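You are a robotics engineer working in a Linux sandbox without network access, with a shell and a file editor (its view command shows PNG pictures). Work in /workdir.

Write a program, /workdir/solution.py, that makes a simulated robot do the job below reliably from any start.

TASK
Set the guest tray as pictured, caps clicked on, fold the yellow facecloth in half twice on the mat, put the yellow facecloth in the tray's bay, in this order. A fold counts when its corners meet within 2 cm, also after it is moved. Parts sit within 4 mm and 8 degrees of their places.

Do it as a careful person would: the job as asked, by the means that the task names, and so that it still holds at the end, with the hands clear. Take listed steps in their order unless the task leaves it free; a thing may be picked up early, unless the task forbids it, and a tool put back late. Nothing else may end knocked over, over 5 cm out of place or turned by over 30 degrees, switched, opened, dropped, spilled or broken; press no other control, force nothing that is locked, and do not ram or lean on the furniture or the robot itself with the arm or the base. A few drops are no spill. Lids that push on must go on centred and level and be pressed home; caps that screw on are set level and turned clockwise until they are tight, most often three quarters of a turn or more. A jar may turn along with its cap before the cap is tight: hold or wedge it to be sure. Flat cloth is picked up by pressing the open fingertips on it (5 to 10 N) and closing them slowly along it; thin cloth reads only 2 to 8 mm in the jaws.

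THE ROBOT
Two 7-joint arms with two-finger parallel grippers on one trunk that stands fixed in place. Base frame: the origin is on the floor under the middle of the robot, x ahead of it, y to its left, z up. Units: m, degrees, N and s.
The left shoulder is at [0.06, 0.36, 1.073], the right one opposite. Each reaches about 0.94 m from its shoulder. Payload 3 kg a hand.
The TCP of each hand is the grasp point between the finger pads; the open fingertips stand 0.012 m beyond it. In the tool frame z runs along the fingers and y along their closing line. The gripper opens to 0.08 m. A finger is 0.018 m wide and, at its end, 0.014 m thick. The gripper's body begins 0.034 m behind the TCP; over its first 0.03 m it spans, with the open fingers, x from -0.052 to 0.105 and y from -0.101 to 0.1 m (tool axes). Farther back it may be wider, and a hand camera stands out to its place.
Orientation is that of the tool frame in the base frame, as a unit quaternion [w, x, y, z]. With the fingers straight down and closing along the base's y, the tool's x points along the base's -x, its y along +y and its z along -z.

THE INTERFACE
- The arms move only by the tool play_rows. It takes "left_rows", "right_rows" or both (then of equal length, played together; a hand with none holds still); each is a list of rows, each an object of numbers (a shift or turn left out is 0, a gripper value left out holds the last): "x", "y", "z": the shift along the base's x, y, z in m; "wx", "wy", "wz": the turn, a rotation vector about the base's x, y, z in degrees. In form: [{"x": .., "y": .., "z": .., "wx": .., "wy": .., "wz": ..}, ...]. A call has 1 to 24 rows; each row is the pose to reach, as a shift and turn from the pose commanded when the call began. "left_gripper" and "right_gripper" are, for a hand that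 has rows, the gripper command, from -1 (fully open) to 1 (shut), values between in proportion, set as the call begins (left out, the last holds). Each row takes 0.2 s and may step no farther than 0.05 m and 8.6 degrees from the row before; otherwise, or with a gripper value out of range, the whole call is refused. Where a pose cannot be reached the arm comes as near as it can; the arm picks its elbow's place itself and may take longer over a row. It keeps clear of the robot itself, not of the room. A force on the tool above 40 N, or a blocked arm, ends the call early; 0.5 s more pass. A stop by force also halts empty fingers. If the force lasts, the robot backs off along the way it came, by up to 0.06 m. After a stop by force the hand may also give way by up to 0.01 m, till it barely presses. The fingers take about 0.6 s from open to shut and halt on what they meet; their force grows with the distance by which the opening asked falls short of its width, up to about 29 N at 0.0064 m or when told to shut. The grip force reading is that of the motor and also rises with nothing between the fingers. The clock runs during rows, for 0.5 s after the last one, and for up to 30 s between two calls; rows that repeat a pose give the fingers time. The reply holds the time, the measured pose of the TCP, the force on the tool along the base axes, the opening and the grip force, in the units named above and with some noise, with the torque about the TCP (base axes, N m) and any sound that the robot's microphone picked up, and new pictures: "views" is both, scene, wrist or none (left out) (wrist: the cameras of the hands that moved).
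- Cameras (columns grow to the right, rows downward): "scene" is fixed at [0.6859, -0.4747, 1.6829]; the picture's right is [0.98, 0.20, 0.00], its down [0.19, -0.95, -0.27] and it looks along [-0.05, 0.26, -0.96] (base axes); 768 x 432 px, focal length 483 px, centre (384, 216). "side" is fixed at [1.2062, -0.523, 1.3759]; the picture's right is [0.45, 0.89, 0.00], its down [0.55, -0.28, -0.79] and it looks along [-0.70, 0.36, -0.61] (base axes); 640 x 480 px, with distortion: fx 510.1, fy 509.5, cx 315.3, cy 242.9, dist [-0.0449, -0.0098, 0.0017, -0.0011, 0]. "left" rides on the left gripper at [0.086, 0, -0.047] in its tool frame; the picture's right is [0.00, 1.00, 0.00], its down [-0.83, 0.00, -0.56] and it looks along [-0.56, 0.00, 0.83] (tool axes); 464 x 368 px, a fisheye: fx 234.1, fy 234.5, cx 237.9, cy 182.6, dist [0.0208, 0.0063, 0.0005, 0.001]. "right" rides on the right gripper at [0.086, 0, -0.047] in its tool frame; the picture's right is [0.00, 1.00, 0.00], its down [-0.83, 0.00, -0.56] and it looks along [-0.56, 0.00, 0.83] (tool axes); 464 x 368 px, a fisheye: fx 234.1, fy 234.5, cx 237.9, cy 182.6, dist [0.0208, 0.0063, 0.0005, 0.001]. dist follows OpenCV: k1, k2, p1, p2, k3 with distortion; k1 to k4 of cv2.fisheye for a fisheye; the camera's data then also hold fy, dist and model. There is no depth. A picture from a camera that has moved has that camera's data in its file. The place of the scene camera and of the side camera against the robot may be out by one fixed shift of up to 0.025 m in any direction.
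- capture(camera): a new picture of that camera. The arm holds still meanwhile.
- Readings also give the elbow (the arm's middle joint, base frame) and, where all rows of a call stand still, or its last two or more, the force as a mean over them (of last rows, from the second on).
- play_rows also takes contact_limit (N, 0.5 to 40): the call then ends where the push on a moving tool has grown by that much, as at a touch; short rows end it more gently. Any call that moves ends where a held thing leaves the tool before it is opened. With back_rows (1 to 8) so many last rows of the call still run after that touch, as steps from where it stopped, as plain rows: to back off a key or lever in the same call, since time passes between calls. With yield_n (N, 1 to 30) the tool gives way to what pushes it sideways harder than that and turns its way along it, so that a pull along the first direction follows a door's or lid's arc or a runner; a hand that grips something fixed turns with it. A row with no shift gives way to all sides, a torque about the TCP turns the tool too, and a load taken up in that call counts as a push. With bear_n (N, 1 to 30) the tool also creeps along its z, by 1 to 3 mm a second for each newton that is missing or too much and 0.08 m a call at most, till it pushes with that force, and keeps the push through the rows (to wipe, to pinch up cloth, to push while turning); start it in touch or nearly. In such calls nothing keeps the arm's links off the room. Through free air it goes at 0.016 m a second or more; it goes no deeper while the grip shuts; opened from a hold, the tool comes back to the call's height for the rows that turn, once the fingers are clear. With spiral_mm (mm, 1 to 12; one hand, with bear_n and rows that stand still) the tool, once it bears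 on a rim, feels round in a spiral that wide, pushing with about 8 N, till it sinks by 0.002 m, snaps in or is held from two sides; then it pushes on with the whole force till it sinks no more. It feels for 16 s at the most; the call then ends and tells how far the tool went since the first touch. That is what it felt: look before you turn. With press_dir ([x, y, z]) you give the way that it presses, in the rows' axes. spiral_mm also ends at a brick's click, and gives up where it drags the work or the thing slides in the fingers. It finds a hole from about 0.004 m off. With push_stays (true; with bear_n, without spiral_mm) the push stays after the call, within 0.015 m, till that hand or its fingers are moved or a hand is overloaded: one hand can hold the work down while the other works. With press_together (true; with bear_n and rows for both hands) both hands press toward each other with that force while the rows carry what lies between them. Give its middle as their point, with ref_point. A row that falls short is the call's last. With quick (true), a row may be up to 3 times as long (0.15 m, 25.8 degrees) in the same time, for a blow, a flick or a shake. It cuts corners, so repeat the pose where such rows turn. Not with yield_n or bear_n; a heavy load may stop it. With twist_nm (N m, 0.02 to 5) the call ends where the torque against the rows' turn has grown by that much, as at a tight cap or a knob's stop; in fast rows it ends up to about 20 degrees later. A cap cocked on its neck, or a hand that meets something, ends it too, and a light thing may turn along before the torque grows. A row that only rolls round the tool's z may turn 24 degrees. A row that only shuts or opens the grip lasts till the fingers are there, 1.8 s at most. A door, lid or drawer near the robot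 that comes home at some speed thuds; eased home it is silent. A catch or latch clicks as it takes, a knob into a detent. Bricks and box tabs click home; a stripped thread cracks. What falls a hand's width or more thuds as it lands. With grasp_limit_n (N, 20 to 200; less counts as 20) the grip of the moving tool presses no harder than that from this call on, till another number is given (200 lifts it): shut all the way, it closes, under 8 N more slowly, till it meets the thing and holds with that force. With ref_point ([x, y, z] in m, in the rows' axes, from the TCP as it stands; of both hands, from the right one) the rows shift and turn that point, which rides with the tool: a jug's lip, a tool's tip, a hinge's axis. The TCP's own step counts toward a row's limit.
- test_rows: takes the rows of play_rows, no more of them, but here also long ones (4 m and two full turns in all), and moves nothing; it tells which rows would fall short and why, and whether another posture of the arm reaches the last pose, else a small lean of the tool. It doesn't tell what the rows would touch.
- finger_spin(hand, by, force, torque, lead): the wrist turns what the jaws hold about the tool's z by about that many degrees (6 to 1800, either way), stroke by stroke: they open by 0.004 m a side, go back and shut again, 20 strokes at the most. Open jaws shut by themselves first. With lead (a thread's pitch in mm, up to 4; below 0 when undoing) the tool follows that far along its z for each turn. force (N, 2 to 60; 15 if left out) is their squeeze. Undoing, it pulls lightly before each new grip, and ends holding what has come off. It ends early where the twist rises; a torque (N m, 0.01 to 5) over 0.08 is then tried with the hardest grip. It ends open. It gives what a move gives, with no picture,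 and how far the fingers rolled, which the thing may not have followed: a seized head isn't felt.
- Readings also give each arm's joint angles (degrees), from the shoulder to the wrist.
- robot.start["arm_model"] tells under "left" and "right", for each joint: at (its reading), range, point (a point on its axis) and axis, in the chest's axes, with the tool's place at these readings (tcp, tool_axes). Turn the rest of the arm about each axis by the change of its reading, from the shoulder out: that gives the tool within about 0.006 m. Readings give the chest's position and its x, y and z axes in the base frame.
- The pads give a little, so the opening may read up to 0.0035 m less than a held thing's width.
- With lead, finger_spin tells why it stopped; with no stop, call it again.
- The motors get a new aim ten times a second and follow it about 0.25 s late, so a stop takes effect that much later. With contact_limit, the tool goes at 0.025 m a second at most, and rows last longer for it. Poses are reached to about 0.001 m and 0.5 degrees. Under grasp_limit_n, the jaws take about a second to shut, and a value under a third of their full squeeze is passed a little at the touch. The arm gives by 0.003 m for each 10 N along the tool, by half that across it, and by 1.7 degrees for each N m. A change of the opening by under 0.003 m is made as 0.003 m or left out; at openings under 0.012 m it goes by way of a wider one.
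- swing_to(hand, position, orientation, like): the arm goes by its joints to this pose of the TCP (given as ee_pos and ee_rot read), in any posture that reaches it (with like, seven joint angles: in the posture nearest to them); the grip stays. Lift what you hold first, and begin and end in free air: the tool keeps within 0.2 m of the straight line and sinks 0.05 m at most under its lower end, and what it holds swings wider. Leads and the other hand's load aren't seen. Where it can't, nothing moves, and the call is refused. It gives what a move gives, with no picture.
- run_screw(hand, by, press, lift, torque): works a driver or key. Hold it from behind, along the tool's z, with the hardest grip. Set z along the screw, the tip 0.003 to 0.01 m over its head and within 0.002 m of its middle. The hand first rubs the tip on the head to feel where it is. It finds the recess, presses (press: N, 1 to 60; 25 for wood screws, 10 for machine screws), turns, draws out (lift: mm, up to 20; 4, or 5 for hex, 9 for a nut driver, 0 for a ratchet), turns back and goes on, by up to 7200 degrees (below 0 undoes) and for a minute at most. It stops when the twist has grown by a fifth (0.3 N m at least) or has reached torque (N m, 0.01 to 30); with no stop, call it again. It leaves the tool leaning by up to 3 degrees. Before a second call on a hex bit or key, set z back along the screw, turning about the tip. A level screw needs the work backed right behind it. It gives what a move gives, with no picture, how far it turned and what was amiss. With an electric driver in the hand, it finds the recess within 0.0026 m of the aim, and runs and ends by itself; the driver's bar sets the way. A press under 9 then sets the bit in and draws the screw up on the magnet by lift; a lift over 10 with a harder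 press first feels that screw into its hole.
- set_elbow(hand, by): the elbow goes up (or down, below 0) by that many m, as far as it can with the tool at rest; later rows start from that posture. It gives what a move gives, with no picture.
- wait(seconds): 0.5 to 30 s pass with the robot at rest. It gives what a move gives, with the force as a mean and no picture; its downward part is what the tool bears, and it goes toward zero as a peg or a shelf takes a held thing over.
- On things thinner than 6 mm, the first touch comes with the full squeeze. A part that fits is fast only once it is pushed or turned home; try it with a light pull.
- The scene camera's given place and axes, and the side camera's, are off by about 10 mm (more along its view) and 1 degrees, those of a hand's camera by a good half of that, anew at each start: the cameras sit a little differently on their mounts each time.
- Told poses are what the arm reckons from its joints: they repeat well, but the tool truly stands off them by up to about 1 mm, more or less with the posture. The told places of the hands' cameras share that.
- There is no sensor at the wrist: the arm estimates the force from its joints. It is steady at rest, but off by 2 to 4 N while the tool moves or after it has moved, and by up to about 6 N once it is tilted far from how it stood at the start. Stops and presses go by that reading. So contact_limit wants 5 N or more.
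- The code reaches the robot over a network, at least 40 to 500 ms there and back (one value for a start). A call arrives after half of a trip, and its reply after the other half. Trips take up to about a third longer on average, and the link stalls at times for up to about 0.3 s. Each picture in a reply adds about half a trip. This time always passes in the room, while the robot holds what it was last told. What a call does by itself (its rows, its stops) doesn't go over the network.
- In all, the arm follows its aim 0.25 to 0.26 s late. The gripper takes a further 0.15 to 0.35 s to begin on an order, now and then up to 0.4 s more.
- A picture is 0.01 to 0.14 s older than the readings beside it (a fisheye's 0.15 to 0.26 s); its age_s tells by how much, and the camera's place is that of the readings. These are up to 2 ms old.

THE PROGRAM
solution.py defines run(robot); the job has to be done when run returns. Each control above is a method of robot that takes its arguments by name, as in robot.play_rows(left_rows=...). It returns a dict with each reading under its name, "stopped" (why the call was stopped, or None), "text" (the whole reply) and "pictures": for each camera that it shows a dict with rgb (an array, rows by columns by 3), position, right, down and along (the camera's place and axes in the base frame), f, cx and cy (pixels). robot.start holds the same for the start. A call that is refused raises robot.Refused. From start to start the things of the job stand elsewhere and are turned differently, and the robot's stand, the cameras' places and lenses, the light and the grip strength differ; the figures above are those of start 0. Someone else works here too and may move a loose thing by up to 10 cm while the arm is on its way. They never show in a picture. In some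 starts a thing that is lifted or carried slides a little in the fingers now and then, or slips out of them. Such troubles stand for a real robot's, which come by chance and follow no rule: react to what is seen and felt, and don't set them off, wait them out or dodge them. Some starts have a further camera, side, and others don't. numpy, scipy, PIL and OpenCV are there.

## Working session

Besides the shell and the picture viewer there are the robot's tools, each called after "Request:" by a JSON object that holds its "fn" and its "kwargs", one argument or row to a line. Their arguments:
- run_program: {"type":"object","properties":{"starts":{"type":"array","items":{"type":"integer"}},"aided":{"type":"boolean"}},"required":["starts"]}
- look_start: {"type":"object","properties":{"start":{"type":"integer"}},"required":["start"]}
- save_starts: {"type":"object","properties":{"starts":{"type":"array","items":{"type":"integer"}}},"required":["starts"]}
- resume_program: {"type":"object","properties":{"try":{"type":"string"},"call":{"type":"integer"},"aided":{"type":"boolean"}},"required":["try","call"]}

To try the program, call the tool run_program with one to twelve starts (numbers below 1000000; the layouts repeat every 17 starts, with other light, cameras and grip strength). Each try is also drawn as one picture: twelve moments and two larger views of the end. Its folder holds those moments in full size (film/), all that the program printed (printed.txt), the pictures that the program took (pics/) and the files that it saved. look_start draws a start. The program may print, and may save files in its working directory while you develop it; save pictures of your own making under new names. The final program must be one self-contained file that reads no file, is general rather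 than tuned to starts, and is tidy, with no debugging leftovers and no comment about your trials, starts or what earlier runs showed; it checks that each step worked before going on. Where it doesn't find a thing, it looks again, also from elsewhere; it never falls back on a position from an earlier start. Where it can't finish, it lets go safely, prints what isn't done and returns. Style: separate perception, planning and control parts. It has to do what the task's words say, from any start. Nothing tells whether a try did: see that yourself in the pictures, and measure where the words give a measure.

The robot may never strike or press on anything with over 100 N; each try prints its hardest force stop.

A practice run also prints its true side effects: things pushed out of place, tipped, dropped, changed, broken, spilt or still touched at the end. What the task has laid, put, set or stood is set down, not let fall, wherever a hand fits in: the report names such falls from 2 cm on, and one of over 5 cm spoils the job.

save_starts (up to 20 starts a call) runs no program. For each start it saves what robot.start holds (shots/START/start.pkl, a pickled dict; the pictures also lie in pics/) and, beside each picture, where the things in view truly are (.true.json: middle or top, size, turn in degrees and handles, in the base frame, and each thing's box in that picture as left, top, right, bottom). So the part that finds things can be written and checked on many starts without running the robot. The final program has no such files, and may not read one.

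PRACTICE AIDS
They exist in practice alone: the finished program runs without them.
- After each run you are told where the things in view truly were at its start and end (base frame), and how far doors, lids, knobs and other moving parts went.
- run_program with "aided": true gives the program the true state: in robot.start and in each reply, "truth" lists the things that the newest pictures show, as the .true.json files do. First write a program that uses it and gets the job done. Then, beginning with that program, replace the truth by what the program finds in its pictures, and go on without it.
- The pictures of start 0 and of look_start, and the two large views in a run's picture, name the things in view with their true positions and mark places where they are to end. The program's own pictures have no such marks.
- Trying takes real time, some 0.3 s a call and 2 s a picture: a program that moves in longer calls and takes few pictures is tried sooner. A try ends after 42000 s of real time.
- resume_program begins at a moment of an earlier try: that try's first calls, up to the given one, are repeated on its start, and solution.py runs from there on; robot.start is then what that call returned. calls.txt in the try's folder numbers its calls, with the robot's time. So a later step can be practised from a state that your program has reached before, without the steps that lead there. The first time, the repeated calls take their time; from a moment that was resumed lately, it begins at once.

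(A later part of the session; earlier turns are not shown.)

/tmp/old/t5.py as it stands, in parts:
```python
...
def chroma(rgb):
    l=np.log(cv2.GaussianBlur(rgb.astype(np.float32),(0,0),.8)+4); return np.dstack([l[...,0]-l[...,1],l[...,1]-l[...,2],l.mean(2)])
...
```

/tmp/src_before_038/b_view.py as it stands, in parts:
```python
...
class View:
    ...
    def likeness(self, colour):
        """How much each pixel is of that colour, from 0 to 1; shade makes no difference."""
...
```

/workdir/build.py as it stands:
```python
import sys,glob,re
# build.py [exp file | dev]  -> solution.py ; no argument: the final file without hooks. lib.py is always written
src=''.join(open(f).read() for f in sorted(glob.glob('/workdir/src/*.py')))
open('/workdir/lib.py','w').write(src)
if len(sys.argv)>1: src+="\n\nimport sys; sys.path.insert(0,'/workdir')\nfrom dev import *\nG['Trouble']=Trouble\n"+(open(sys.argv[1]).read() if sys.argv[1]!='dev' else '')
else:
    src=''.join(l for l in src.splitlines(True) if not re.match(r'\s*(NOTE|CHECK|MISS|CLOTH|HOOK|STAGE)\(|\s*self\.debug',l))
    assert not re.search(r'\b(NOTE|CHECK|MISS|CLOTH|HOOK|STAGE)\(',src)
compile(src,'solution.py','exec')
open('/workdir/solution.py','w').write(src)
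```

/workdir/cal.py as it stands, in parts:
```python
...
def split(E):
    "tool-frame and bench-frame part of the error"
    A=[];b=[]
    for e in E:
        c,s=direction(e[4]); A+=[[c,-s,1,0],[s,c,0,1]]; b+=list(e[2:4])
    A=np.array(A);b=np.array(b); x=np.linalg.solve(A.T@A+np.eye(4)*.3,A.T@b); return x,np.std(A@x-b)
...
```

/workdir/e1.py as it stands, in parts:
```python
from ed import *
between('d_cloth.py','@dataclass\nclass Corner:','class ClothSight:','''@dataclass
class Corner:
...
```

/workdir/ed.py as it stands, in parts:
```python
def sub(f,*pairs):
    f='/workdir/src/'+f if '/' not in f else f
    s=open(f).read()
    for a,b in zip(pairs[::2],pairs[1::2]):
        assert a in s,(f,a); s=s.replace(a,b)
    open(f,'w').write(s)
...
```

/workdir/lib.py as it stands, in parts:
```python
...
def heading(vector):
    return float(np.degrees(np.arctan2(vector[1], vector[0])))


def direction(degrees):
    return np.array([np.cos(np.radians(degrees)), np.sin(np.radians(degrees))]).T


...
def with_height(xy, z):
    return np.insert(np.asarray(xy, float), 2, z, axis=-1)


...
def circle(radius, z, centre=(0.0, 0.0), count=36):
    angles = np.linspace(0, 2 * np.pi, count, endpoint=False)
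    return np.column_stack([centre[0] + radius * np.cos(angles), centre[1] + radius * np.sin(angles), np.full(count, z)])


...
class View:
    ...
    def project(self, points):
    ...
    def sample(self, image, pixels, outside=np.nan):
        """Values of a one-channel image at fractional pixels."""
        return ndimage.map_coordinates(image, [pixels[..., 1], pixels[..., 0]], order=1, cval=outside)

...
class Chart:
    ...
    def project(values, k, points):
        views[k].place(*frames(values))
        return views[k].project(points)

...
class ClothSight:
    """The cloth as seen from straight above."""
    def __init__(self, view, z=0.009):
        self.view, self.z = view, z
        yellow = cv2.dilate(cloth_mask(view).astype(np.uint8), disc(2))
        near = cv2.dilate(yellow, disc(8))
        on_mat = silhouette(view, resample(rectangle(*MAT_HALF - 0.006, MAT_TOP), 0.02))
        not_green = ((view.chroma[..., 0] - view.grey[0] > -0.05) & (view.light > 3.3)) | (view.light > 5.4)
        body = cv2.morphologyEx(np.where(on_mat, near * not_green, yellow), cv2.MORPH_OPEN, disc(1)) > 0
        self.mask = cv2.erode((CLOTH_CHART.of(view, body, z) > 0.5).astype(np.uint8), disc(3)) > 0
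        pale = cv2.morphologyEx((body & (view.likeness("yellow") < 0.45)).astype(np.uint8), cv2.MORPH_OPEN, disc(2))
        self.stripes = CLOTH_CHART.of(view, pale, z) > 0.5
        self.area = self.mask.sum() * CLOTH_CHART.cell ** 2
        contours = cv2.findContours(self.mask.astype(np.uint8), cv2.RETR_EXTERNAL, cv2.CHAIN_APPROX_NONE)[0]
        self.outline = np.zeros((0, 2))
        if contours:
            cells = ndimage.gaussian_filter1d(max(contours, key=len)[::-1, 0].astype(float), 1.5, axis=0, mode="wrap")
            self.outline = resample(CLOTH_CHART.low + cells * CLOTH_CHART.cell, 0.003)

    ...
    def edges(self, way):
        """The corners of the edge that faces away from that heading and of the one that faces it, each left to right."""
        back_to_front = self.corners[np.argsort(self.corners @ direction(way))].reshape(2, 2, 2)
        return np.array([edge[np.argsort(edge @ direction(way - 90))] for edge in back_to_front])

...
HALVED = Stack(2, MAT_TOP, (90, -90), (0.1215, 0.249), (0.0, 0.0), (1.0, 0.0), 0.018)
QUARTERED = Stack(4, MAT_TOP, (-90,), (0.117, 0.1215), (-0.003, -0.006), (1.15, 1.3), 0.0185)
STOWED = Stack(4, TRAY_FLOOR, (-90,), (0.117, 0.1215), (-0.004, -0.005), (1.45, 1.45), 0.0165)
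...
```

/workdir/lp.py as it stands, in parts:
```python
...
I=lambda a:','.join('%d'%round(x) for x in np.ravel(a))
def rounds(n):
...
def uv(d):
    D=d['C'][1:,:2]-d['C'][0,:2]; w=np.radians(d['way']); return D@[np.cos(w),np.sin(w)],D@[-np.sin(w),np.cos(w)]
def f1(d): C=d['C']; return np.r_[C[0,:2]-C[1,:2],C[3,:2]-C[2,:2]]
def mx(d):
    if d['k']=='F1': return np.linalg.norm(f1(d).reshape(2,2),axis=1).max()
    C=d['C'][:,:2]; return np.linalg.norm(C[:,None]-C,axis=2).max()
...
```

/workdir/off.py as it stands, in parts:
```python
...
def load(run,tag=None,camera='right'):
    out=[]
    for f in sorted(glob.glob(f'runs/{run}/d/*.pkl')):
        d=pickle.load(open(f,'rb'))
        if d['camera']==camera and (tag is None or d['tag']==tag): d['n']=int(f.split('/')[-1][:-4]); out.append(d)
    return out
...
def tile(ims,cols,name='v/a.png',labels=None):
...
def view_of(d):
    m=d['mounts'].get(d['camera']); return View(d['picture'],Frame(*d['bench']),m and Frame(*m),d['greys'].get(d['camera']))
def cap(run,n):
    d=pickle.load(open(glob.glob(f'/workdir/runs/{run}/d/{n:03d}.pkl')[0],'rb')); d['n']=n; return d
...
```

```bash
cd /workdir && cat src/h_tray.py
```

```text
# ======================================================================================
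# The job: setting the tray
# ======================================================================================

TRAY_ON_MAT = Frame.level(-0.068, 0.078, MAT_TOP, 0)
ENTRY = {BOTTLE: 0.018, CAP: 0.012, POT: 0.0105, LID: 0.007, DISH: 0.0055, REST: 0.015, SOAP: 0.004}
INSIDE = {BOTTLE: 0.014, CAP: 0.008, POT: 0.007, LID: 0.004, DISH: 0.003, REST: 0.0115, SOAP: 0.012}
HOME_PRESS = 28


class TraySetter:
    """Slides the tray onto the mat, where all its places are in reach, fills it and slides it back."""

    def __init__(self, worker):
        self.worker, self.rig, self.scene, self.planner = worker, worker.rig, worker.scene, worker.planner

    def set_tray(self):
        """Returns the parts that are not in their places at the end."""
        self.worker.find_all()
        home = self.scene.tray
        for attempt in range(2):
            self.fetch_tray()
            if attempt == 0:
                self.worker.true_up_camera()
            self.fill_tray()
            self.slide_tray(home, 0.006)
            if self.missing() or self.is_undisturbed():
                break
        return self.missing()

    def missing(self):
        return [part for part in KIT if part not in self.scene.placed]

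    def is_undisturbed(self):
        """Look at the placed parts once more."""
        view = self.worker.find_tray()
        for part in KIT:
            if part.shape in (DISH, SOAP):
                self.scene.see_placed(view, part, 0.001)
        return not self.missing()

    def fetch_tray(self):
        self.park_cloth()
        for _ in range(4):
            in_lane = [part for part, frame in self.scene.loose.items()
                       if frame.xy[1] + part.shape.radius > LANE_EDGE + 0.01 and not self.scene.over_tray(frame.xy)]
            moves = [move for part in in_lane for move in self.planner.aside(part, lambda xy: xy[1] > LANE_EDGE - 0.04)]
            if not moves:
                break
            self.make(moves[0])
        self.slide_tray(TRAY_ON_MAT, 0.012)

    def fill_tray(self):
        """Keep working at the first part on the sheet for which something can be done."""
        for looks in (1, 2):
            moves_left, looks_left = dict.fromkeys(KIT, 10), dict.fromkeys(KIT, looks)
            while any(self.work_at(part, moves_left, looks_left) for part in self.due()):
                pass

    def due(self):
        """The missing parts that have none missing beneath them."""
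        missing = self.missing()
        return [part for k, part in enumerate(missing) if all(other.place[:2] != part.place[:2] for other in missing[:k])]

    def work_at(self, part, moves_left, looks_left):
        """Make the moves that bring a part to its place, or look for it anew if there are none. Tells whether anything was done."""
        before = moves_left[part] + looks_left[part]
        while moves_left[part] and part in self.scene.loose and (moves := self.planner.toward_place(part)):
            moves_left[part] -= 1
            self.make(moves[0])
        if looks_left[part] and moves_left[part] + looks_left[part] == before:
            NOTE("M no move", part.name)
            looks_left[part] -= 1
            self.worker.find(part)
        return moves_left[part] + looks_left[part] < before

    def park_cloth(self):
        """Move the heap of cloth to the front of the mat, and turn over what still reaches into the tray's way."""
        for attempt in range(8):
            self.worker.find_cloth()
            cloth = self.scene.cloth[:, :2]
            in_lane = cloth[cloth[:, 1] > LANE_EDGE]
            NOTE("cloth", len(cloth), len(in_lane), cloth.min(0), cloth.max(0))
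            if len(in_lane) < 3:
                return
            if attempt == 0 or len(in_lane) > len(cloth) / 4:
                self.shift_cloth(*self.planner.parking(cloth), 0.06)
            else:
                tip = cloth[np.linalg.norm(cloth - in_lane[np.argmax(in_lane[:, 1])], axis=1) < 0.04].mean(0)
                goal = np.array([np.clip(cloth[:, 0].mean(), -0.08, 0.02), TABLE_FRONT + 0.07])
                self.shift_cloth(*(Frame.level(*xy, 0, heading(goal - tip) + 90) for xy in (tip, goal)), 0.11)
        raise Trouble("the cloth could not be cleared out of the tray's way")

    def shift_cloth(self, start, goal, arch):
        self.worker.go(pose(start.xy, 0.09, start.yaw), FULL_OPENING)
        self.worker.lower(pose(start.xy, 0.018, start.yaw), 14)
        self.rig.grip([HAND], 0.006)
        if not self.rig.holds_something(HAND):
            self.rig.grip([HAND])
        lifted, end = at_height(self.worker.pose, 0.06), pose(goal.xy, 0.06, self.worker.pose[3] + wrap(goal.yaw - start.yaw))
        self.rig.move(HAND, lifted, at_height((lifted + end) / 2, arch), end, step=0.025)
        self.worker.lower(at_height(end, 0.024))
        self.rig.grip([HAND], 0.07)
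        self.worker.rise(0.08)

    def slide_tray(self, goal, tolerance):
        """Draw the tray by its near wall, lifted over the mat's edge, while its far end slides."""
        for _ in range(5):
            error = goal.inverse() @ self.scene.tray
            NOTE("tray error", error.xy, error.yaw)
            if length(error.xy) < tolerance and abs(error.yaw) < 300 * tolerance:
                return
            start, end = (pose(frame([TRAY_ENDS[0], 0, 0]), frame.origin[2] + 0.0222, frame.yaw + 90) for frame in (self.scene.tray, goal))
            self.worker.go(raised(start, 0.05), 0.03)
            if self.worker.lower(start, 10) < 0.003:
                self.rig.grip([HAND])
                if self.rig.width(HAND) > 0.002:
                    lift = [0, 0, 0.014, 0, 0, 2.4]
                    self.rig.move(HAND, start + lift, step=0.008) or self.rig.move(HAND, end + lift, step=0.02, contact_limit=20)
                    self.rig.move(HAND, pose(self.worker.pose, end[2], self.worker.pose[3]), step=0.006, contact_limit=14)
                    self.scene.expect_tray(self.worker.pose[:2] - TRAY_ENDS[0] * direction(goal.yaw), goal.yaw)
                self.rig.grip([HAND], 0.03)
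            self.worker.rise(0.06)
            self.worker.find_tray()
        raise Trouble("the tray could not be slid")

    def make(self, move):
        """Carry out a move as far as it goes; the scene tells how it has ended."""
        NOTE("move", move.part.name, move.final, move.grasp.pose, move.grasp.opening, move.goal.xy)
        if self.take(move):
            self.insert(move) if move.final else self.set_aside(move)

    def take(self, move):
        """Have a close look at a part and grip it. Tells whether it is held."""
        part, grasp = move.part, move.grasp
        expected = self.scene.frames()[part]
        self.scene.forget(part)
        self.scene.loose[part] = expected
        self.worker.go(raised(grasp.on(expected), HOVER), grasp.opening)
        view = self.worker.look()
        self.scene.see_changes(view)
        if not self.scene.see_part(view, part):
            self.worker.find(part, expected.xy)
            return False
        CHECK("seen", part, self.scene.loose[part])
        change = expected.inverse() @ self.scene.loose[part]
        if length(change.origin) > 0.008 or max(abs(change.yaw), change.tilt) > 6:
            return False
        target = grasp.on(self.scene.loose[part])
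        if self.worker.lower(target, 10) < (0.003 if move.final else 0.005):
            self.rig.grip([HAND])
            if self.holds(grasp):
                off = self.rig.frame(HAND).local(target[:3]) * [1, 0, 1]
                self.worker.load = part, Frame(off, np.eye(3)) @ grasp.held()
                self.scene.forget(part)
                return True
            self.rig.grip([HAND], grasp.opening)
        self.planner.misses[part, grasp] += 1
        self.worker.rise(HOVER)
        self.worker.find(part, expected.xy)
        return False

    def holds(self, grasp):
        return max(grasp.width - 0.0045, 0.0008) < self.rig.width(HAND) < grasp.width + 0.003

    def hand_for(self, frame):
        """The pose of the hand that puts its load at that frame."""
        return (frame @ self.worker.load[1].inverse()).hand_pose(self.worker.pose[3])

    def carry(self, move, frame, height):
        """Bring the held part so high over a frame. Tells whether it is still in the hand."""
        self.worker.go(raised(self.hand_for(frame), height))
        if self.holds(move.grasp):
            return True
        NOTE("dropped", move.part.name)
        self.let_go(move)
        self.worker.find(move.part, self.worker.pose[:2])
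        return False

    def let_go(self, move):
        """Open a little and rise; a finger that opens wide tends to draw the soap along."""
        self.rig.grip([HAND], move.grasp.width + (0.003 if move.part.shape is SOAP else 0.007))
        self.worker.load = None
        self.worker.rise(0.045)

    def set_aside(self, move):
        if self.carry(move, move.goal, 0.022):
            self.worker.lower(raised(self.hand_for(move.goal), -0.002), 7)
            self.scene.loose[move.part] = move.goal
            self.let_go(move)
            if move.grasp.end_pitch is not None:
                self.worker.find(move.part, move.goal.xy)

    def insert(self, move):
        """Put a held part into its place and see that it sits there; if it will not go in, put it down to be gripped anew."""
        part, snaps = move.part, self.rig.snaps
        turn = self.scene.place_of(part).inverse() @ move.goal
        for attempt in range(3):
            place = self.scene.place_of(part) @ turn
            if not self.carry(move, place, ENTRY[part.shape] + 0.022):
                return
            CHECK("held", part, self.rig.frame(HAND) @ self.worker.load[1])
            if (attempt or self.scene.tray_stays(self.worker.look())) and self.seat(move, place):
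                self.let_go(move)
                return self.click_on(part, snaps) if part.shape is CAP else self.inspect(part)
            if self.holds(move.grasp) and attempt < 2:
                self.worker.find_tray()
        in_bay = Move(part, move.grasp, self.scene.tray @ Frame.level(0, 0, TRAY_FLOOR, turn.yaw), False)
        self.set_aside(self.planner.resting(part, move.grasp, place) or in_bay)

    def seat(self, move, place):
        """Lower a held part into its holder, feeling for the way in if it meets the rim. Tells whether it went in."""
        shape, target = move.part.shape, self.hand_for(place)
        gap = self.worker.lower(raised(target, -0.002), 7) - 0.002
        NOTE("gap", gap)
        if gap > INSIDE[shape] and self.holds(move.grasp):
            self.rig.stay([HAND], 3, bear_n=9, spiral_mm=4)
            gap = self.worker.pose[2] - target[2]
            NOTE("gap after spiral", gap)
        if gap <= INSIDE[shape] and shape in (CAP, LID):
            self.rig.stay([HAND], 8, bear_n=HOME_PRESS)
            gap = self.worker.pose[2] - target[2]
            NOTE("gap after press", gap)
        return -0.012 < gap <= INSIDE[shape]

    def click_on(self, cap, snaps):
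        """A cap is in place once a further click has been heard; if none has, press it with the shut fingertips."""
        place = self.scene.place_of(cap)
        if self.rig.snaps == snaps:
            top = place([0, 0, CAP.height + FINGERTIP])
            self.rig.grip([HAND])
            self.worker.lower(pose(top, top[2], self.worker.pose[3]), 7)
            self.rig.stay([HAND], 10, bear_n=30)
            NOTE("gap after push", self.worker.pose[2] - top[2])
            self.worker.rise(0.03)
        if self.rig.snaps > snaps:
            self.scene.placed[cap] = self.scene.tray.inverse() @ place
        self.worker.find_tray()

    def inspect(self, part):
        """Look whether a part sits in its place: from above, and if it does not show there, from two sides."""
        NOTE("inspect", part.name)
        self.scene.see_placed(self.worker.find_tray(), part)
        for turn in (WORKING_TURN, WORKING_TURN + 60):
            if part not in self.scene.frames():
                top = self.scene.place_of(part)([0, 0, part.shape.height + HOVER])
                self.worker.go(pose(top, top[2], self.worker.arm.outward(top) + turn), FULL_OPENING)
                self.scene.see_placed(self.worker.look(), part)
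        CHECK("placed", part, self.scene.frames().get(part, self.scene.place_of(part)))
```

```bash
cd /workdir && cat > a10.py <<'E'
from lp import *
for R in rounds(42):
    E=[d for d in R['ev'] if d['k']!='B']; g=lambda k:[d for d in E if d['k']==k]
    if not g('F2'): continue
    f=lambda d:'%s/%s=%d'%(*map(I,uv(d)),round(mx(d)))
    print(R['run'][9:],I(f1(g('F1')[0])),'>',I(f1(g('F1')[-1])),'|',f(g('F2')[0]),'>',f(g('F2')[-1]),*(['|',f(g('F3')[0]),'>',f(g('F3')[-1])] if g('F3') else []))
E
python a10.py
```

```text
52 -3,10,15,14 > -3,9,4,10 | 10,9,-8/1,0,-6=19 > 13,13,-3/11,10,6=17 | 12,14,1/15,13,5=19 > 9,10,-5/14,11,3=18
52 -3,5,10,7 > -3,5,10,7 | 5,2,-14/2,-1,4=19 > 13,12,-4/6,3,7=17 | 3,0,-19/5,9,6=22 > 14,13,-2/6,10,7=16
52 -6,5,11,10 > -6,5,2,8 | 5,6,-12/6,2,-3=19 > 11,15,-2/14,14,8=21
52 -1,3,12,9 > -1,2,1,8 | 4,10,-7/0,5,4=17 > 4,14,-3/0,6,6=17 | -25,-19,-34/0,6,-4=34 > -19,0,-3/1,12,5=22
52 -6,8,14,10 > -5,7,3,8 | 7,7,-11/4,-9,-10=23 > 10,14,-1/16,7,6=19
54 4,2,-6,5 > 4,2,-6,5 | 2,15,-4/-5,9,0=21 > 3,16,-3/-4,10,4=19
54 13,6,4,6 > 13,6,4,6 | 5,13,-6/-14,-16,-14=20 > 10,16,-3/7,4,6=18
54 -9,9,4,14 > -9,9,4,14 | 10,4,-4/7,-3,-1=16 > 10,4,-2/8,-1,4=13 | 6,8,3/12,2,2=14 > 6,8,3/12,2,2=14
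54 -3,6,11,11 > -3,6,4,10 | 6,1,-12/3,-4,-5=20 > 13,11,-1/10,5,6=16 | -9,-7,-18/15,6,3=19 > -2,6,-2/15,8,5=15
54 -20,9,-8,18 > -9,8,-2,16 | 8,13,0/9,10,1=16 > 8,13,-4/9,10,4=17 | -21,-21,-31/10,11,-3=31 > -20,-2,-6/7,13,2=21
54 -11,4,4,13 > -11,4,4,13 | 6,7,-5/6,-3,-2=14 > 7,9,-2/7,2,5=12 | 5,6,-11/6,4,-4=19 > 11,13,-4/13,13,4=20
56 -2,5,10,10 > -2,5,10,10 | 5,-1,-17/-1,-12,-7=23 > 14,13,-2/8,0,6=16 | 2,-5,-20/12,6,4=23 > 14,9,-3/15,8,5=21
56 0,8,13,10 > 0,8,2,8 | 7,-12,-18/-1,-24,-21=32 > 18,3,-2/17,-6,2=27
56 -1,9,17,9 > -1,5,2,7 | 5,-21,-31/1,-19,-18=41 > 23,8,-2/20,4,2=31
56 -6,10,11,13 > -6,10,4,11 | 10,-20,-25/3,-18,-15=39 > 21,-5,-1/18,-5,5=35
56 -2,1,-10,10 > -2,1,-10,10 | 1,-18,-28/2,-7,-19=36 > 10,-2,-1/15,10,4=18
56 -5,9,10,14 > -5,9,4,12 | 10,40,28/4,10,2=41 > -15,13,0/5,6,3=28
57 -12,11,6,15 > -4,11,3,14 | 11,1,-10/3,-8,-7=23 > 17,8,-1/17,4,5=24
57 -4,1,5,6 > -4,1,5,6 | 3,39,24/-2,5,0=39 > -18,15,0/4,8,4=33
57 -11,7,6,15 > -11,7,2,15 | 8,-2,-7/11,2,3=17 > 9,0,-1/12,3,4=15 | -2,-11,-20/18,10,3=23 > 4,0,-3/17,11,4=17
57 -9,8,7,10 > -9,8,7,10 | 8,29,22/8,-1,5=29 > -3,11,-3/7,-3,3=17 | -3,17,6/13,6,3=21 > -8,6,-7/13,3,3=17
58 -2,4,12,17 > -2,4,2,15 | 4,-11,-19/1,-10,-9=25 > 15,4,-2/11,5,5=19
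58 8,8,15,13 > 9,5,5,11 | 5,6,-14/-9,-9,-13=20 > 12,13,-5/6,9,5=18
58 -33,9,-3,14 > -7,8,-3,11 | 7,2,-17/8,-1,-6=28 > 15,16,-3/14,12,6=21
58 -4,10,-1,11 > -4,10,-1,11 | 7,5,-10/3,-5,-4=18 > 10,8,-3/8,1,7=13 | 1,2,-12/9,3,-3=18 > 4,8,-2/11,8,6=12
58 8,-1,-13,-3 > 8,-1,-13,-3 | -4,12,-10/-10,5,-4=24 > -1,17,-3/-6,12,6=25
58 -16,5,5,10 > -6,4,6,10 | 4,-4,-13/4,-7,-4=19 > 6,0,-1/6,-4,7=12 | 1,1,-9/8,-1,2=12 > 1,1,-9/8,-1,2=12
59 -15,12,17,15 > -4,8,4,11 | 8,-9,-15/3,-6,-6=25 > 17,5,-2/14,6,6=22
59 1,6,5,10 > 1,6,5,10 | 4,0,-14/-1,-8,-6=19 > 14,11,-3/14,6,7=20
59 -4,9,17,13 > -3,7,4,11 | 7,13,1/4,2,1=13 > 7,13,1/4,2,1=13 | 5,9,-13/7,6,-6=25 > 9,13,-6/14,13,3=21
59 -12,3,-11,7 > -12,3,-11,7 | 3,3,-12/12,18,2=22 > 5,10,-4/14,23,5=25
59 -6,19,29,21 > -5,12,3,16 | 11,14,9/3,-9,-8=17 > 6,5,-1/13,8,10=14 | -2,-1,-11/16,12,11=16 > 0,5,-4/15,6,4=15
60 -4,4,6,14 > -4,4,4,14 | 4,8,-8/2,-2,-4=16 > 8,13,-2/9,6,6=16 | 0,6,-6/10,11,2=15 > 0,6,-6/10,11,2=15
60 -10,4,-24,7 > -10,4,-2,12 | 4,9,-4/11,13,7=16 > 4,9,-4/11,13,7=16 | 2,8,-3/16,21,11=22 > 2,7,-6/16,20,4=21
60 -4,7,11,12 > -4,7,6,10 | 4,4,-12/4,0,1=17 > 10,13,-3/8,7,7=16 | 4,4,-8/12,10,5=13 > 4,4,-8/12,10,5=13
60 -4,8,8,13 > -4,8,4,12 | 5,-7,-14/-1,-14,-11=22 > 14,2,-3/15,1,5=20
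60 -11,8,-3,11 > -11,8,-3,11 | 5,9,-10/9,3,-3=20 > 8,13,-3/14,10,6=17 | -1,5,-16/11,8,-6=24 > 6,13,-4/18,16,3=21
61 -13,10,11,8 > -3,8,11,8 | 5,26,11/2,-8,-4=27 > 5,26,11/2,-8,-4=27
61 -15,5,-3,12 > -4,6,-3,12 | 4,3,-16/4,-3,-7=22 > 15,14,-3/19,13,8=24
61 -1,7,5,8 > -1,7,5,8 | 4,-21,-33/1,-23,-20=42 > 20,-1,-4/20,-6,4=33
61 7,4,-1,6 > 7,4,-1,6 | 4,10,-8/-7,3,-1=18 > 6,14,-3/-4,8,6=17 | 1,6,-14/-4,7,-3=22 > 1,6,-14/-4,7,-3=22
61 -6,13,18,14 > -6,12,4,13 | 8,31,26/7,-3,-4=31 > 8,31,26/7,-3,-4=31
62 -1,6,6,13 > -1,6,6,13 | 6,-13,-20/0,-12,-10=27 > 11,-6,-1/6,-4,4=20
62 -24,8,8,17 > -7,8,2,16 | 10,-4,-7/7,-4,-1=19 > 12,-1,-3/9,1,6=15 | 8,-5,-9/16,8,7=19 > 8,-3,-5/15,4,6=17
62 -24,1,-32,9 > -6,1,-5,9 | 1,9,-13/6,6,-6=26 > 6,20,-2/11,18,5=27
62 -23,8,6,15 > -5,5,4,14 | 5,-8,-14/5,-1,0=20 > 11,4,-1/10,6,8=15 | 21,14,16/23,16,19=31 > 13,-5,-5/16,2,3=22
62 -12,6,1,12 > -12,6,1,12 | 7,10,-3/6,3,0=13 > 7,9,-4/7,6,4=14 | 2,8,-8/9,11,4=17 > 2,8,-8/9,11,4=17
63 -5,2,12,11 > -5,2,3,8 | 3,11,0/0,-10,-16=16 > 1,11,1/16,11,8=16 | 3,15,3/18,11,3=18 > 2,7,-5/18,10,3=18
63 15,2,3,14 > 7,1,3,14 | 4,-1,-6/-6,-10,-6=11 > 4,-1,-6/-6,-10,-6=11 | -16,-28,-37/3,-3,-6=37 > 1,6,3/9,9,11=11
63 0,1,11,6 > 0,1,11,6 | 3,3,-14/0,-6,-1=18 > 11,15,-1/8,5,8=16 | -1,3,-10/15,9,6=15 > 1,8,-5/14,6,3=14
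63 -11,3,4,8 > -11,3,4,8 | 5,4,-11/6,1,8=17 > 8,8,-5/6,1,8=15 | 14,16,2/11,6,4=18 > 11,12,-4/10,5,3=17
63 -9,9,7,14 > -9,9,3,13 | 9,1,-4/9,-1,0=16 > 9,1,-4/9,6,7=14 | 4,-5,-12/10,12,11=16 > 8,1,-4/5,6,5=11
64 -2,5,1,13 > -2,5,1,13 | 6,4,-11/3,-2,-3=18 > 11,11,-1/12,10,8=16 | 3,6,-3/13,11,4=13 > 3,6,-3/13,11,4=13
64 -10,11,3,11 > -4,11,3,11 | 11,8,-6/3,-1,-1=18 > 12,9,-4/8,3,8=16 | 10,11,-9/10,6,-2=23 > 13,16,-3/14,11,6=19
64 -9,5,-1,14 > -9,5,-1,14 | 6,8,-6/5,-1,1=14 > 6,8,-6/5,-1,1=14 | 7,16,1/8,8,2=18 > 5,11,-6/9,8,3=18
64 -4,5,4,8 > -4,5,4,8 | 6,4,-13/3,-3,-2=21 > 13,11,-3/13,7,8=18 | 6,8,-8/15,12,8=16 > 6,10,-4/15,8,4=16
64 -6,6,1,13 > -6,6,1,13 | 6,7,-12/6,3,-1=19 > 13,15,-3/16,13,11=20
64 -5,8,6,11 > -5,8,6,11 | 8,-1,-6/5,-8,-4=16 > 8,1,-2/7,-2,5=12 | 0,-3,-2/10,0,6=10 > 0,-3,-2/10,0,6=10
```

```bash
cd /workdir && cat off.py && cat > a11.py <<'E'
from off import *
from lp import *
ims=[];lab=[]
ST=dict(F1=HALVED,F2=QUARTERED,F3=STOWED)
for R in rounds(42):
    for d in R['ev']:
        if d['k']!='B' and not d['ok'] and mx(d)<40:
            st=ST[d['k']]; z=(st.ground+2*st.surface)/3; s=ClothSight(view_of(cap(R['run'],d['pics'][1])),z); way=d['way']
            box=np.prod(cv2.minAreaRect(s.outline.astype(np.float32))[1]); width=np.ptp(s.outline@direction(heading(np.diff(s.edges(way),axis=0).sum((0,1)))+90))
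            print(R['run'][9:],d['k'],d['pics'],'area %.2f box %.2f width %.3f'%(st.layers*s.area/.0625,s.area/box,width))
            im=s.view.rgb.copy()
            for p in s.view.project(with_height(s.outline,z)): cv2.circle(im,p.astype(int),0,(255,0,0),1)
            ims.append(im[120:,70:400]); lab.append(R['run'][9:]+d['k'])
tile([ims[i] for i in (0,1,8,9,10,11,12,13)],4,labels=[lab[i] for i in (0,1,8,9,10,11,12,13)])
E
./py a11.py
```

```text
"offline helpers"
import glob,pickle,numpy as np,cv2,importlib,sys
import lib; from lib import *
def load(run,tag=None,camera='right'):
    out=[]
    for f in sorted(glob.glob(f'runs/{run}/d/*.pkl')):
        d=pickle.load(open(f,'rb'))
        if d['camera']==camera and (tag is None or d['tag']==tag): d['n']=int(f.split('/')[-1][:-4]); out.append(d)
    return out
def true_bench(k):
    import tr; m=tr.truth(k%17)['mat']; return Frame.level(*m['top'][:2],.74,m['yaw'])
def ortho(v,xr,yr,z,res=.0005,img=None,frame=None):
    X,Y=np.meshgrid(np.arange(xr[0],xr[1],res),np.arange(yr[1],yr[0],-res)); P=np.stack([X,Y,X*0+z],-1)
    if frame is not None: P=frame(P)
    uv=v.project(P).astype(np.float32); return cv2.remap(v.rgb if img is None else img,uv[...,0],uv[...,1],cv2.INTER_CUBIC)
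def tile(ims,cols,name='v/a.png',labels=None):
    H=max(i.shape[0] for i in ims); W=max(i.shape[1] for i in ims); out=np.zeros((H*-(-len(ims)//cols),W*cols,3),np.uint8)
    for k,i in enumerate(ims):
        if i.dtype!=np.uint8: i=np.clip(i*255,0,255).astype(np.uint8)
        if i.ndim==2: i=np.dstack([i]*3)
        i=i.copy()
        if labels: cv2.putText(i,str(labels[k]),(3,12),0,.42,(0,0,0),3); cv2.putText(i,str(labels[k]),(3,12),0,.42,(255,255,0),1)
        out[k//cols*H:k//cols*H+i.shape[0],k%cols*W:k%cols*W+i.shape[1]]=i
    cv2.imwrite(name,out[:,:,::-1])
NAMES={'teal bottle':'shampoo bottle','pink bottle':'lotion bottle','cream bottle':'shower gel bottle','orange bottle':'bath oil bottle','soap':'guest soap'}
def true_parts(k):
    import json; b=true_bench(k); out={}
    for c in('scene','side'):
        T=json.load(open(f'/workdir/shots/{k%17}/pics/000_{c}.true.json'))['things']; caps=[x for x in T if x['name']=='bottle cap']
        for p in KIT:
            if p.shape is CAP: t=[caps[KIT.index(p)-4]] if len(caps)==4 else []
            else: t=[x for x in T if x['name']==NAMES.get(p.name,p.name)]
            if t: out.setdefault(p,Frame.level(*b.local(t[0]['centre'])[:2],0,t[0]['yaw']-b.yaw))
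    return out
np.set_printoptions(suppress=True,precision=2,linewidth=200)

def view_of(d):
    m=d['mounts'].get(d['camera']); return View(d['picture'],Frame(*d['bench']),m and Frame(*m),d['greys'].get(d['camera']))
def cap(run,n):
    d=pickle.load(open(glob.glob(f'/workdir/runs/{run}/d/{n:03d}.pkl')[0],'rb')); d['n']=n; return d
lib.NOTE=lambda *a:None
51 F1 [397, 399] area 0.78 box 0.73 width 0.254
51 F1 [488, 490] area 0.72 box 0.79 width 0.212
51 F1 [555, 557] area 0.71 box 0.69 width 0.249
51 F1 [620, 622] area 0.69 box 0.64 width 0.253
51 F1 [685, 687] area 0.67 box 0.72 width 0.211
51 F1 [752, 754] area 0.69 box 0.74 width 0.217
51 F1 [817, 819] area 0.70 box 0.75 width 0.210
51 F1 [882, 884] area 0.73 box 0.74 width 0.228
60 F1 [951, 953] area 1.04 box 0.82 width 0.266
61 F1 [368, 371] area 0.91 box 0.85 width 0.258
61 F2 [527, 529] area 0.98 box 0.79 width 0.133
61 F1 [639, 641] area 0.93 box 0.84 width 0.262
61 F2 [757, 759] area 0.98 box 0.81 width 0.133
61 F3 [1208, 1210] area 0.94 box 0.82 width 0.129
61 F2 [1337, 1339] area 0.96 box 0.79 width 0.132
```

View /workdir/v/a.png

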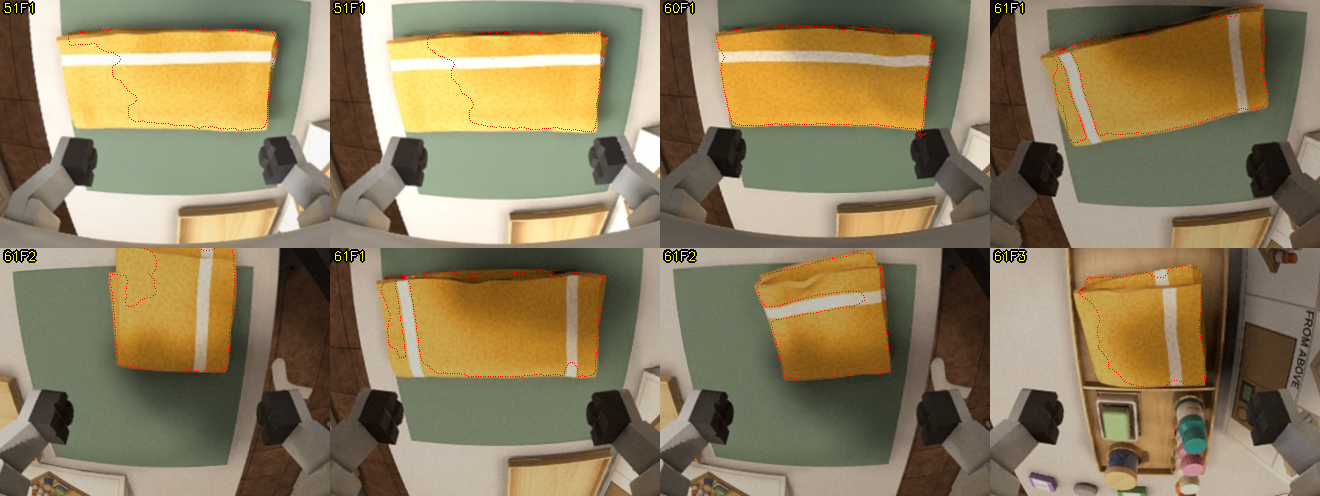

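```bash
cd /workdir && grep -n -A22 "^def cloth_mask" src/*.py | cut -d- -f3- ; grep -n -A14 "def see_cloth" src/c_find.py | cut -d- -f2-; grep -n -A4 "^COLOURS" src/*.py | cut -c1-250; sed -n 75,82p src/b_view.py; cat > a12.py <<'E'
from off import *
for run,n,pts in (('042_start51',490,[(70,100),(120,80),(200,100),(70,58),(30,150),(10,20),(250,225)]),('042_start61',1210,[(105,95),(180,100),(145,100),(181,80),(110,15),(160,180),(30,100),(205,100)]),('042_start61',371,[(75,100),(130,100),(200,70),(85,90),(170,180),(280,235)])):
    v=view_of(cap(run,n)); print(run,n,v.grey)
    for x,y in pts: x+=70;y+=120; print('  ',v.rgb[y-1:y+2,x-1:x+2].mean((0,1)).round(),(v.chroma[y,x]-v.grey),'%.2f'%v.likeness('yellow')[y,x])
E
./py a12.py
```

```text
src/c_find.py:251:def cloth_mask(view):
    """The pixels of the cloth, with its white stripes."""
    yellow = view.likeness("yellow") > 0.78
    if yellow.any():
        yellow &= view.light > np.percentile(view.light[yellow], 70) - 0.8
    yellow = cv2.morphologyEx(yellow.astype(np.uint8), cv2.MORPH_OPEN, disc(2))
    count, labels, stats, _ = cv2.connectedComponentsWithStats(cv2.morphologyEx(yellow, cv2.MORPH_CLOSE, disc(9)))
    return labels == 1 + np.argmax(stats[1:, cv2.CC_STAT_AREA]) if count > 1 else labels > 0


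def disc(radius):
    return cv2.getStructuringElement(cv2.MORPH_ELLIPSE, (2 * radius + 1,) * 2)


class Scene:
    """What is known of the bench: the tray, the loose and the placed parts, and what else is in the way."""

    def __init__(self):
        self.tray = None
        self.loose = {}
        self.placed = {}
        self.cloth = np.zeros((0, 3))
        self.clutter = np.zeros((0, 3))
352:    def see_cloth(self, view):
        """Update the area that the cloth covers; tells whether it was found."""
        xy = MAT_CHART.xy[MAT_CHART.of(view, cloth_mask(view), 0.015) > 0.5]
        self.cloth = np.column_stack([xy, np.full(len(xy), 0.05)])
        return len(xy) * MAT_CHART.cell ** 2 > 0.008

    def _is_other_part(self, view, part, frame):
        """Whether a match lies on a taller part that is known to be there."""
        middle = tuple(view.project(frame([0, 0, part.shape.height])))
        return any(cv2.pointPolygonTest(cv2.convexHull(view.project(place(other.shape.skin)).astype(np.float32)),
                                        middle, False) > 0
                   for other, place in self.frames().items()
                   if other is not part and other.shape.height > 1.5 * part.shape.height and other.colour == part.colour)

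    def _find(self, view, part):
src/a_kit.py:15:COLOURS = {"mat": (-0.19, 0.11), "wood": (0.155, 0.32), "yellow": (0.27, 0.95), "teal": (-0.85, -0.01),
src/a_kit.py-16-           "pink": (0.46, -0.17), "cream": (0.04, 0.135), "orange": (0.55, 0.7), "blue": (-0.27, -0.38),
src/a_kit.py-17-           "green": (-0.2, 0.27), "brown": (0.22, 0.17)}
src/a_kit.py-18-
src/a_kit.py-19-# The tray's frame lies under the middle of its bay.
            likeness = np.clip(along / 0.85, 0, 1) * hue * (self.light > 3.0)
            if colour == "cream":
                glare = np.clip((cv2.GaussianBlur(self.rgb.max(2), (0, 0), 0.8) - 244.0) / 8, 0, 1)
                likeness = np.maximum(likeness, glare * (self.light > 5.3))
            self._likeness[colour] = likeness.astype(np.float32)
        return self._likeness[colour]

    @cached_property
042_start51 490 [0.06 0.07]
   [255. 238. 129.] [0.01 0.53] 0.66
   [254. 229. 117.] [0.04 0.59] 0.73
   [254. 218. 100.] [0.09 0.68] 0.85
   [253. 238. 146.] [-0.    0.41] 0.51
   [84. 57. 37.] [0.32 0.33] 0.21
   [77. 51. 34.] [0.33 0.31] 0.16
   [255. 233. 171.] [0.03 0.24] 0.29
042_start61 1210 [0.1  0.11]
   [199. 169.  84.] [0.06 0.57] 0.66
   [169. 149. 127.] [0.02 0.04] 0.06
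   [158. 104.  26.] [0.31 1.18] 1.00
   [171. 151. 128.] [0.03 0.05] 0.06
   [190. 159. 117.] [0.08 0.19] 0.25
   [183. 142.  89.] [0.15 0.34] 0.44
   [194. 182. 167.] [-0.03 -0.03] 0.00
   [149. 100.  26.] [0.28 1.13] 1.00
042_start61 371 [0.1  0.11]
   [181. 144.  64.] [0.12 0.67] 0.81
   [181. 142.  62.] [0.14 0.69] 0.83
   [133.  87.  21.] [0.31 1.18] 1.00
   [180. 179. 171.] [-0.09 -0.06] 0.00
   [105. 114.  92.] [-0.19  0.1 ] 0.03
   [145. 130. 113.] [0.01 0.03] 0.04
```

```bash
cd /workdir && cp lib.py oldlib.py && python - <<'E'
from ed import *
sub('c_find.py','''    """The pixels of the cloth, with its white stripes."""
    yellow = view.likeness("yellow") > 0.78
''','''    """The pixels of the cloth, with its white stripes. Strong light pales it, but never to the tint of wood."""
    redness, yellowness = np.moveaxis(view.chroma - view.grey, 2, 0)
    paled = (redness > -0.07) & (yellowness > np.maximum(0.28 + 2.3 * redness, 0.36))
    yellow = (view.likeness("yellow") > 0.78) | paled
''')
sub('d_cloth.py','''        not_green = ((view.chroma[..., 0] - view.grey[0] > -0.05) & (view.light > 3.3)) | (view.light > 5.4)
''','''        redness, yellowness = np.moveaxis(view.chroma - view.grey, 2, 0)
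        not_green = ((redness > -0.05) & (view.light + yellowness > np.percentile(view.light, 70) - 0.6)) | (view.light > 5.4)
''')
E
python build.py dev; cat > a13.py <<'E'
from off import *
import oldlib,random
from multiprocessing import Pool
def one(f):
    d=pickle.load(open(f,'rb'))
    if not d['tag'].startswith(('inspect 2','inspect 4','look','folded','back')): return
    v=view_of(d); a,b=oldlib.ClothSight(v),ClothSight(v)
    return f,(b.mask&~a.mask).sum(),(a.mask&~b.mask).sum(),len(a.outline)
random.seed(1); F=[f for r in glob.glob('runs/04[012]_*') for f in random.sample(sorted(glob.glob(r+'/d/*.pkl'),key=lambda f:int(f.split('/')[-1][:-4]))[-60:],14)]
with Pool(2) as p: O=[o for o in p.map(one,F) if o]
print(len(O),np.percentile([o[1] for o in O],[50,90,97]),np.percentile([o[2] for o in O],[50,90,97]))
sel=[];seen=set()
for k in (1,2):
    n=0
    for o in sorted(O,key=lambda o:-o[k]):
        if (k,o[0][:17]) not in seen and n<(8 if k==1 else 4): seen.add((k,o[0][:17])); sel.append(o); n+=1
ims=[]
for o in sel:
    v=view_of(pickle.load(open(o[0],'rb'))); im=v.rgb.copy()
    for S,c in((oldlib.ClothSight,(255,0,0)),(ClothSight,(0,0,255))):
        for p in v.project(with_height(S(v).outline,.009)): cv2.circle(im,p.astype(int),0,c,1)
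    ims.append(im[30:280,70:400])
tile(ims,4,labels=['%s +%d -%d'%(o[0][5:8]+o[0][14:-4],o[1],o[2]) for o in sel])
E
time ./py a13.py
```

```text
369 [  0.   166.   502.16] [ 22.   214.8  564.52]
real	0m53.153s
user	1m14.440s
sys	0m13.640s
```

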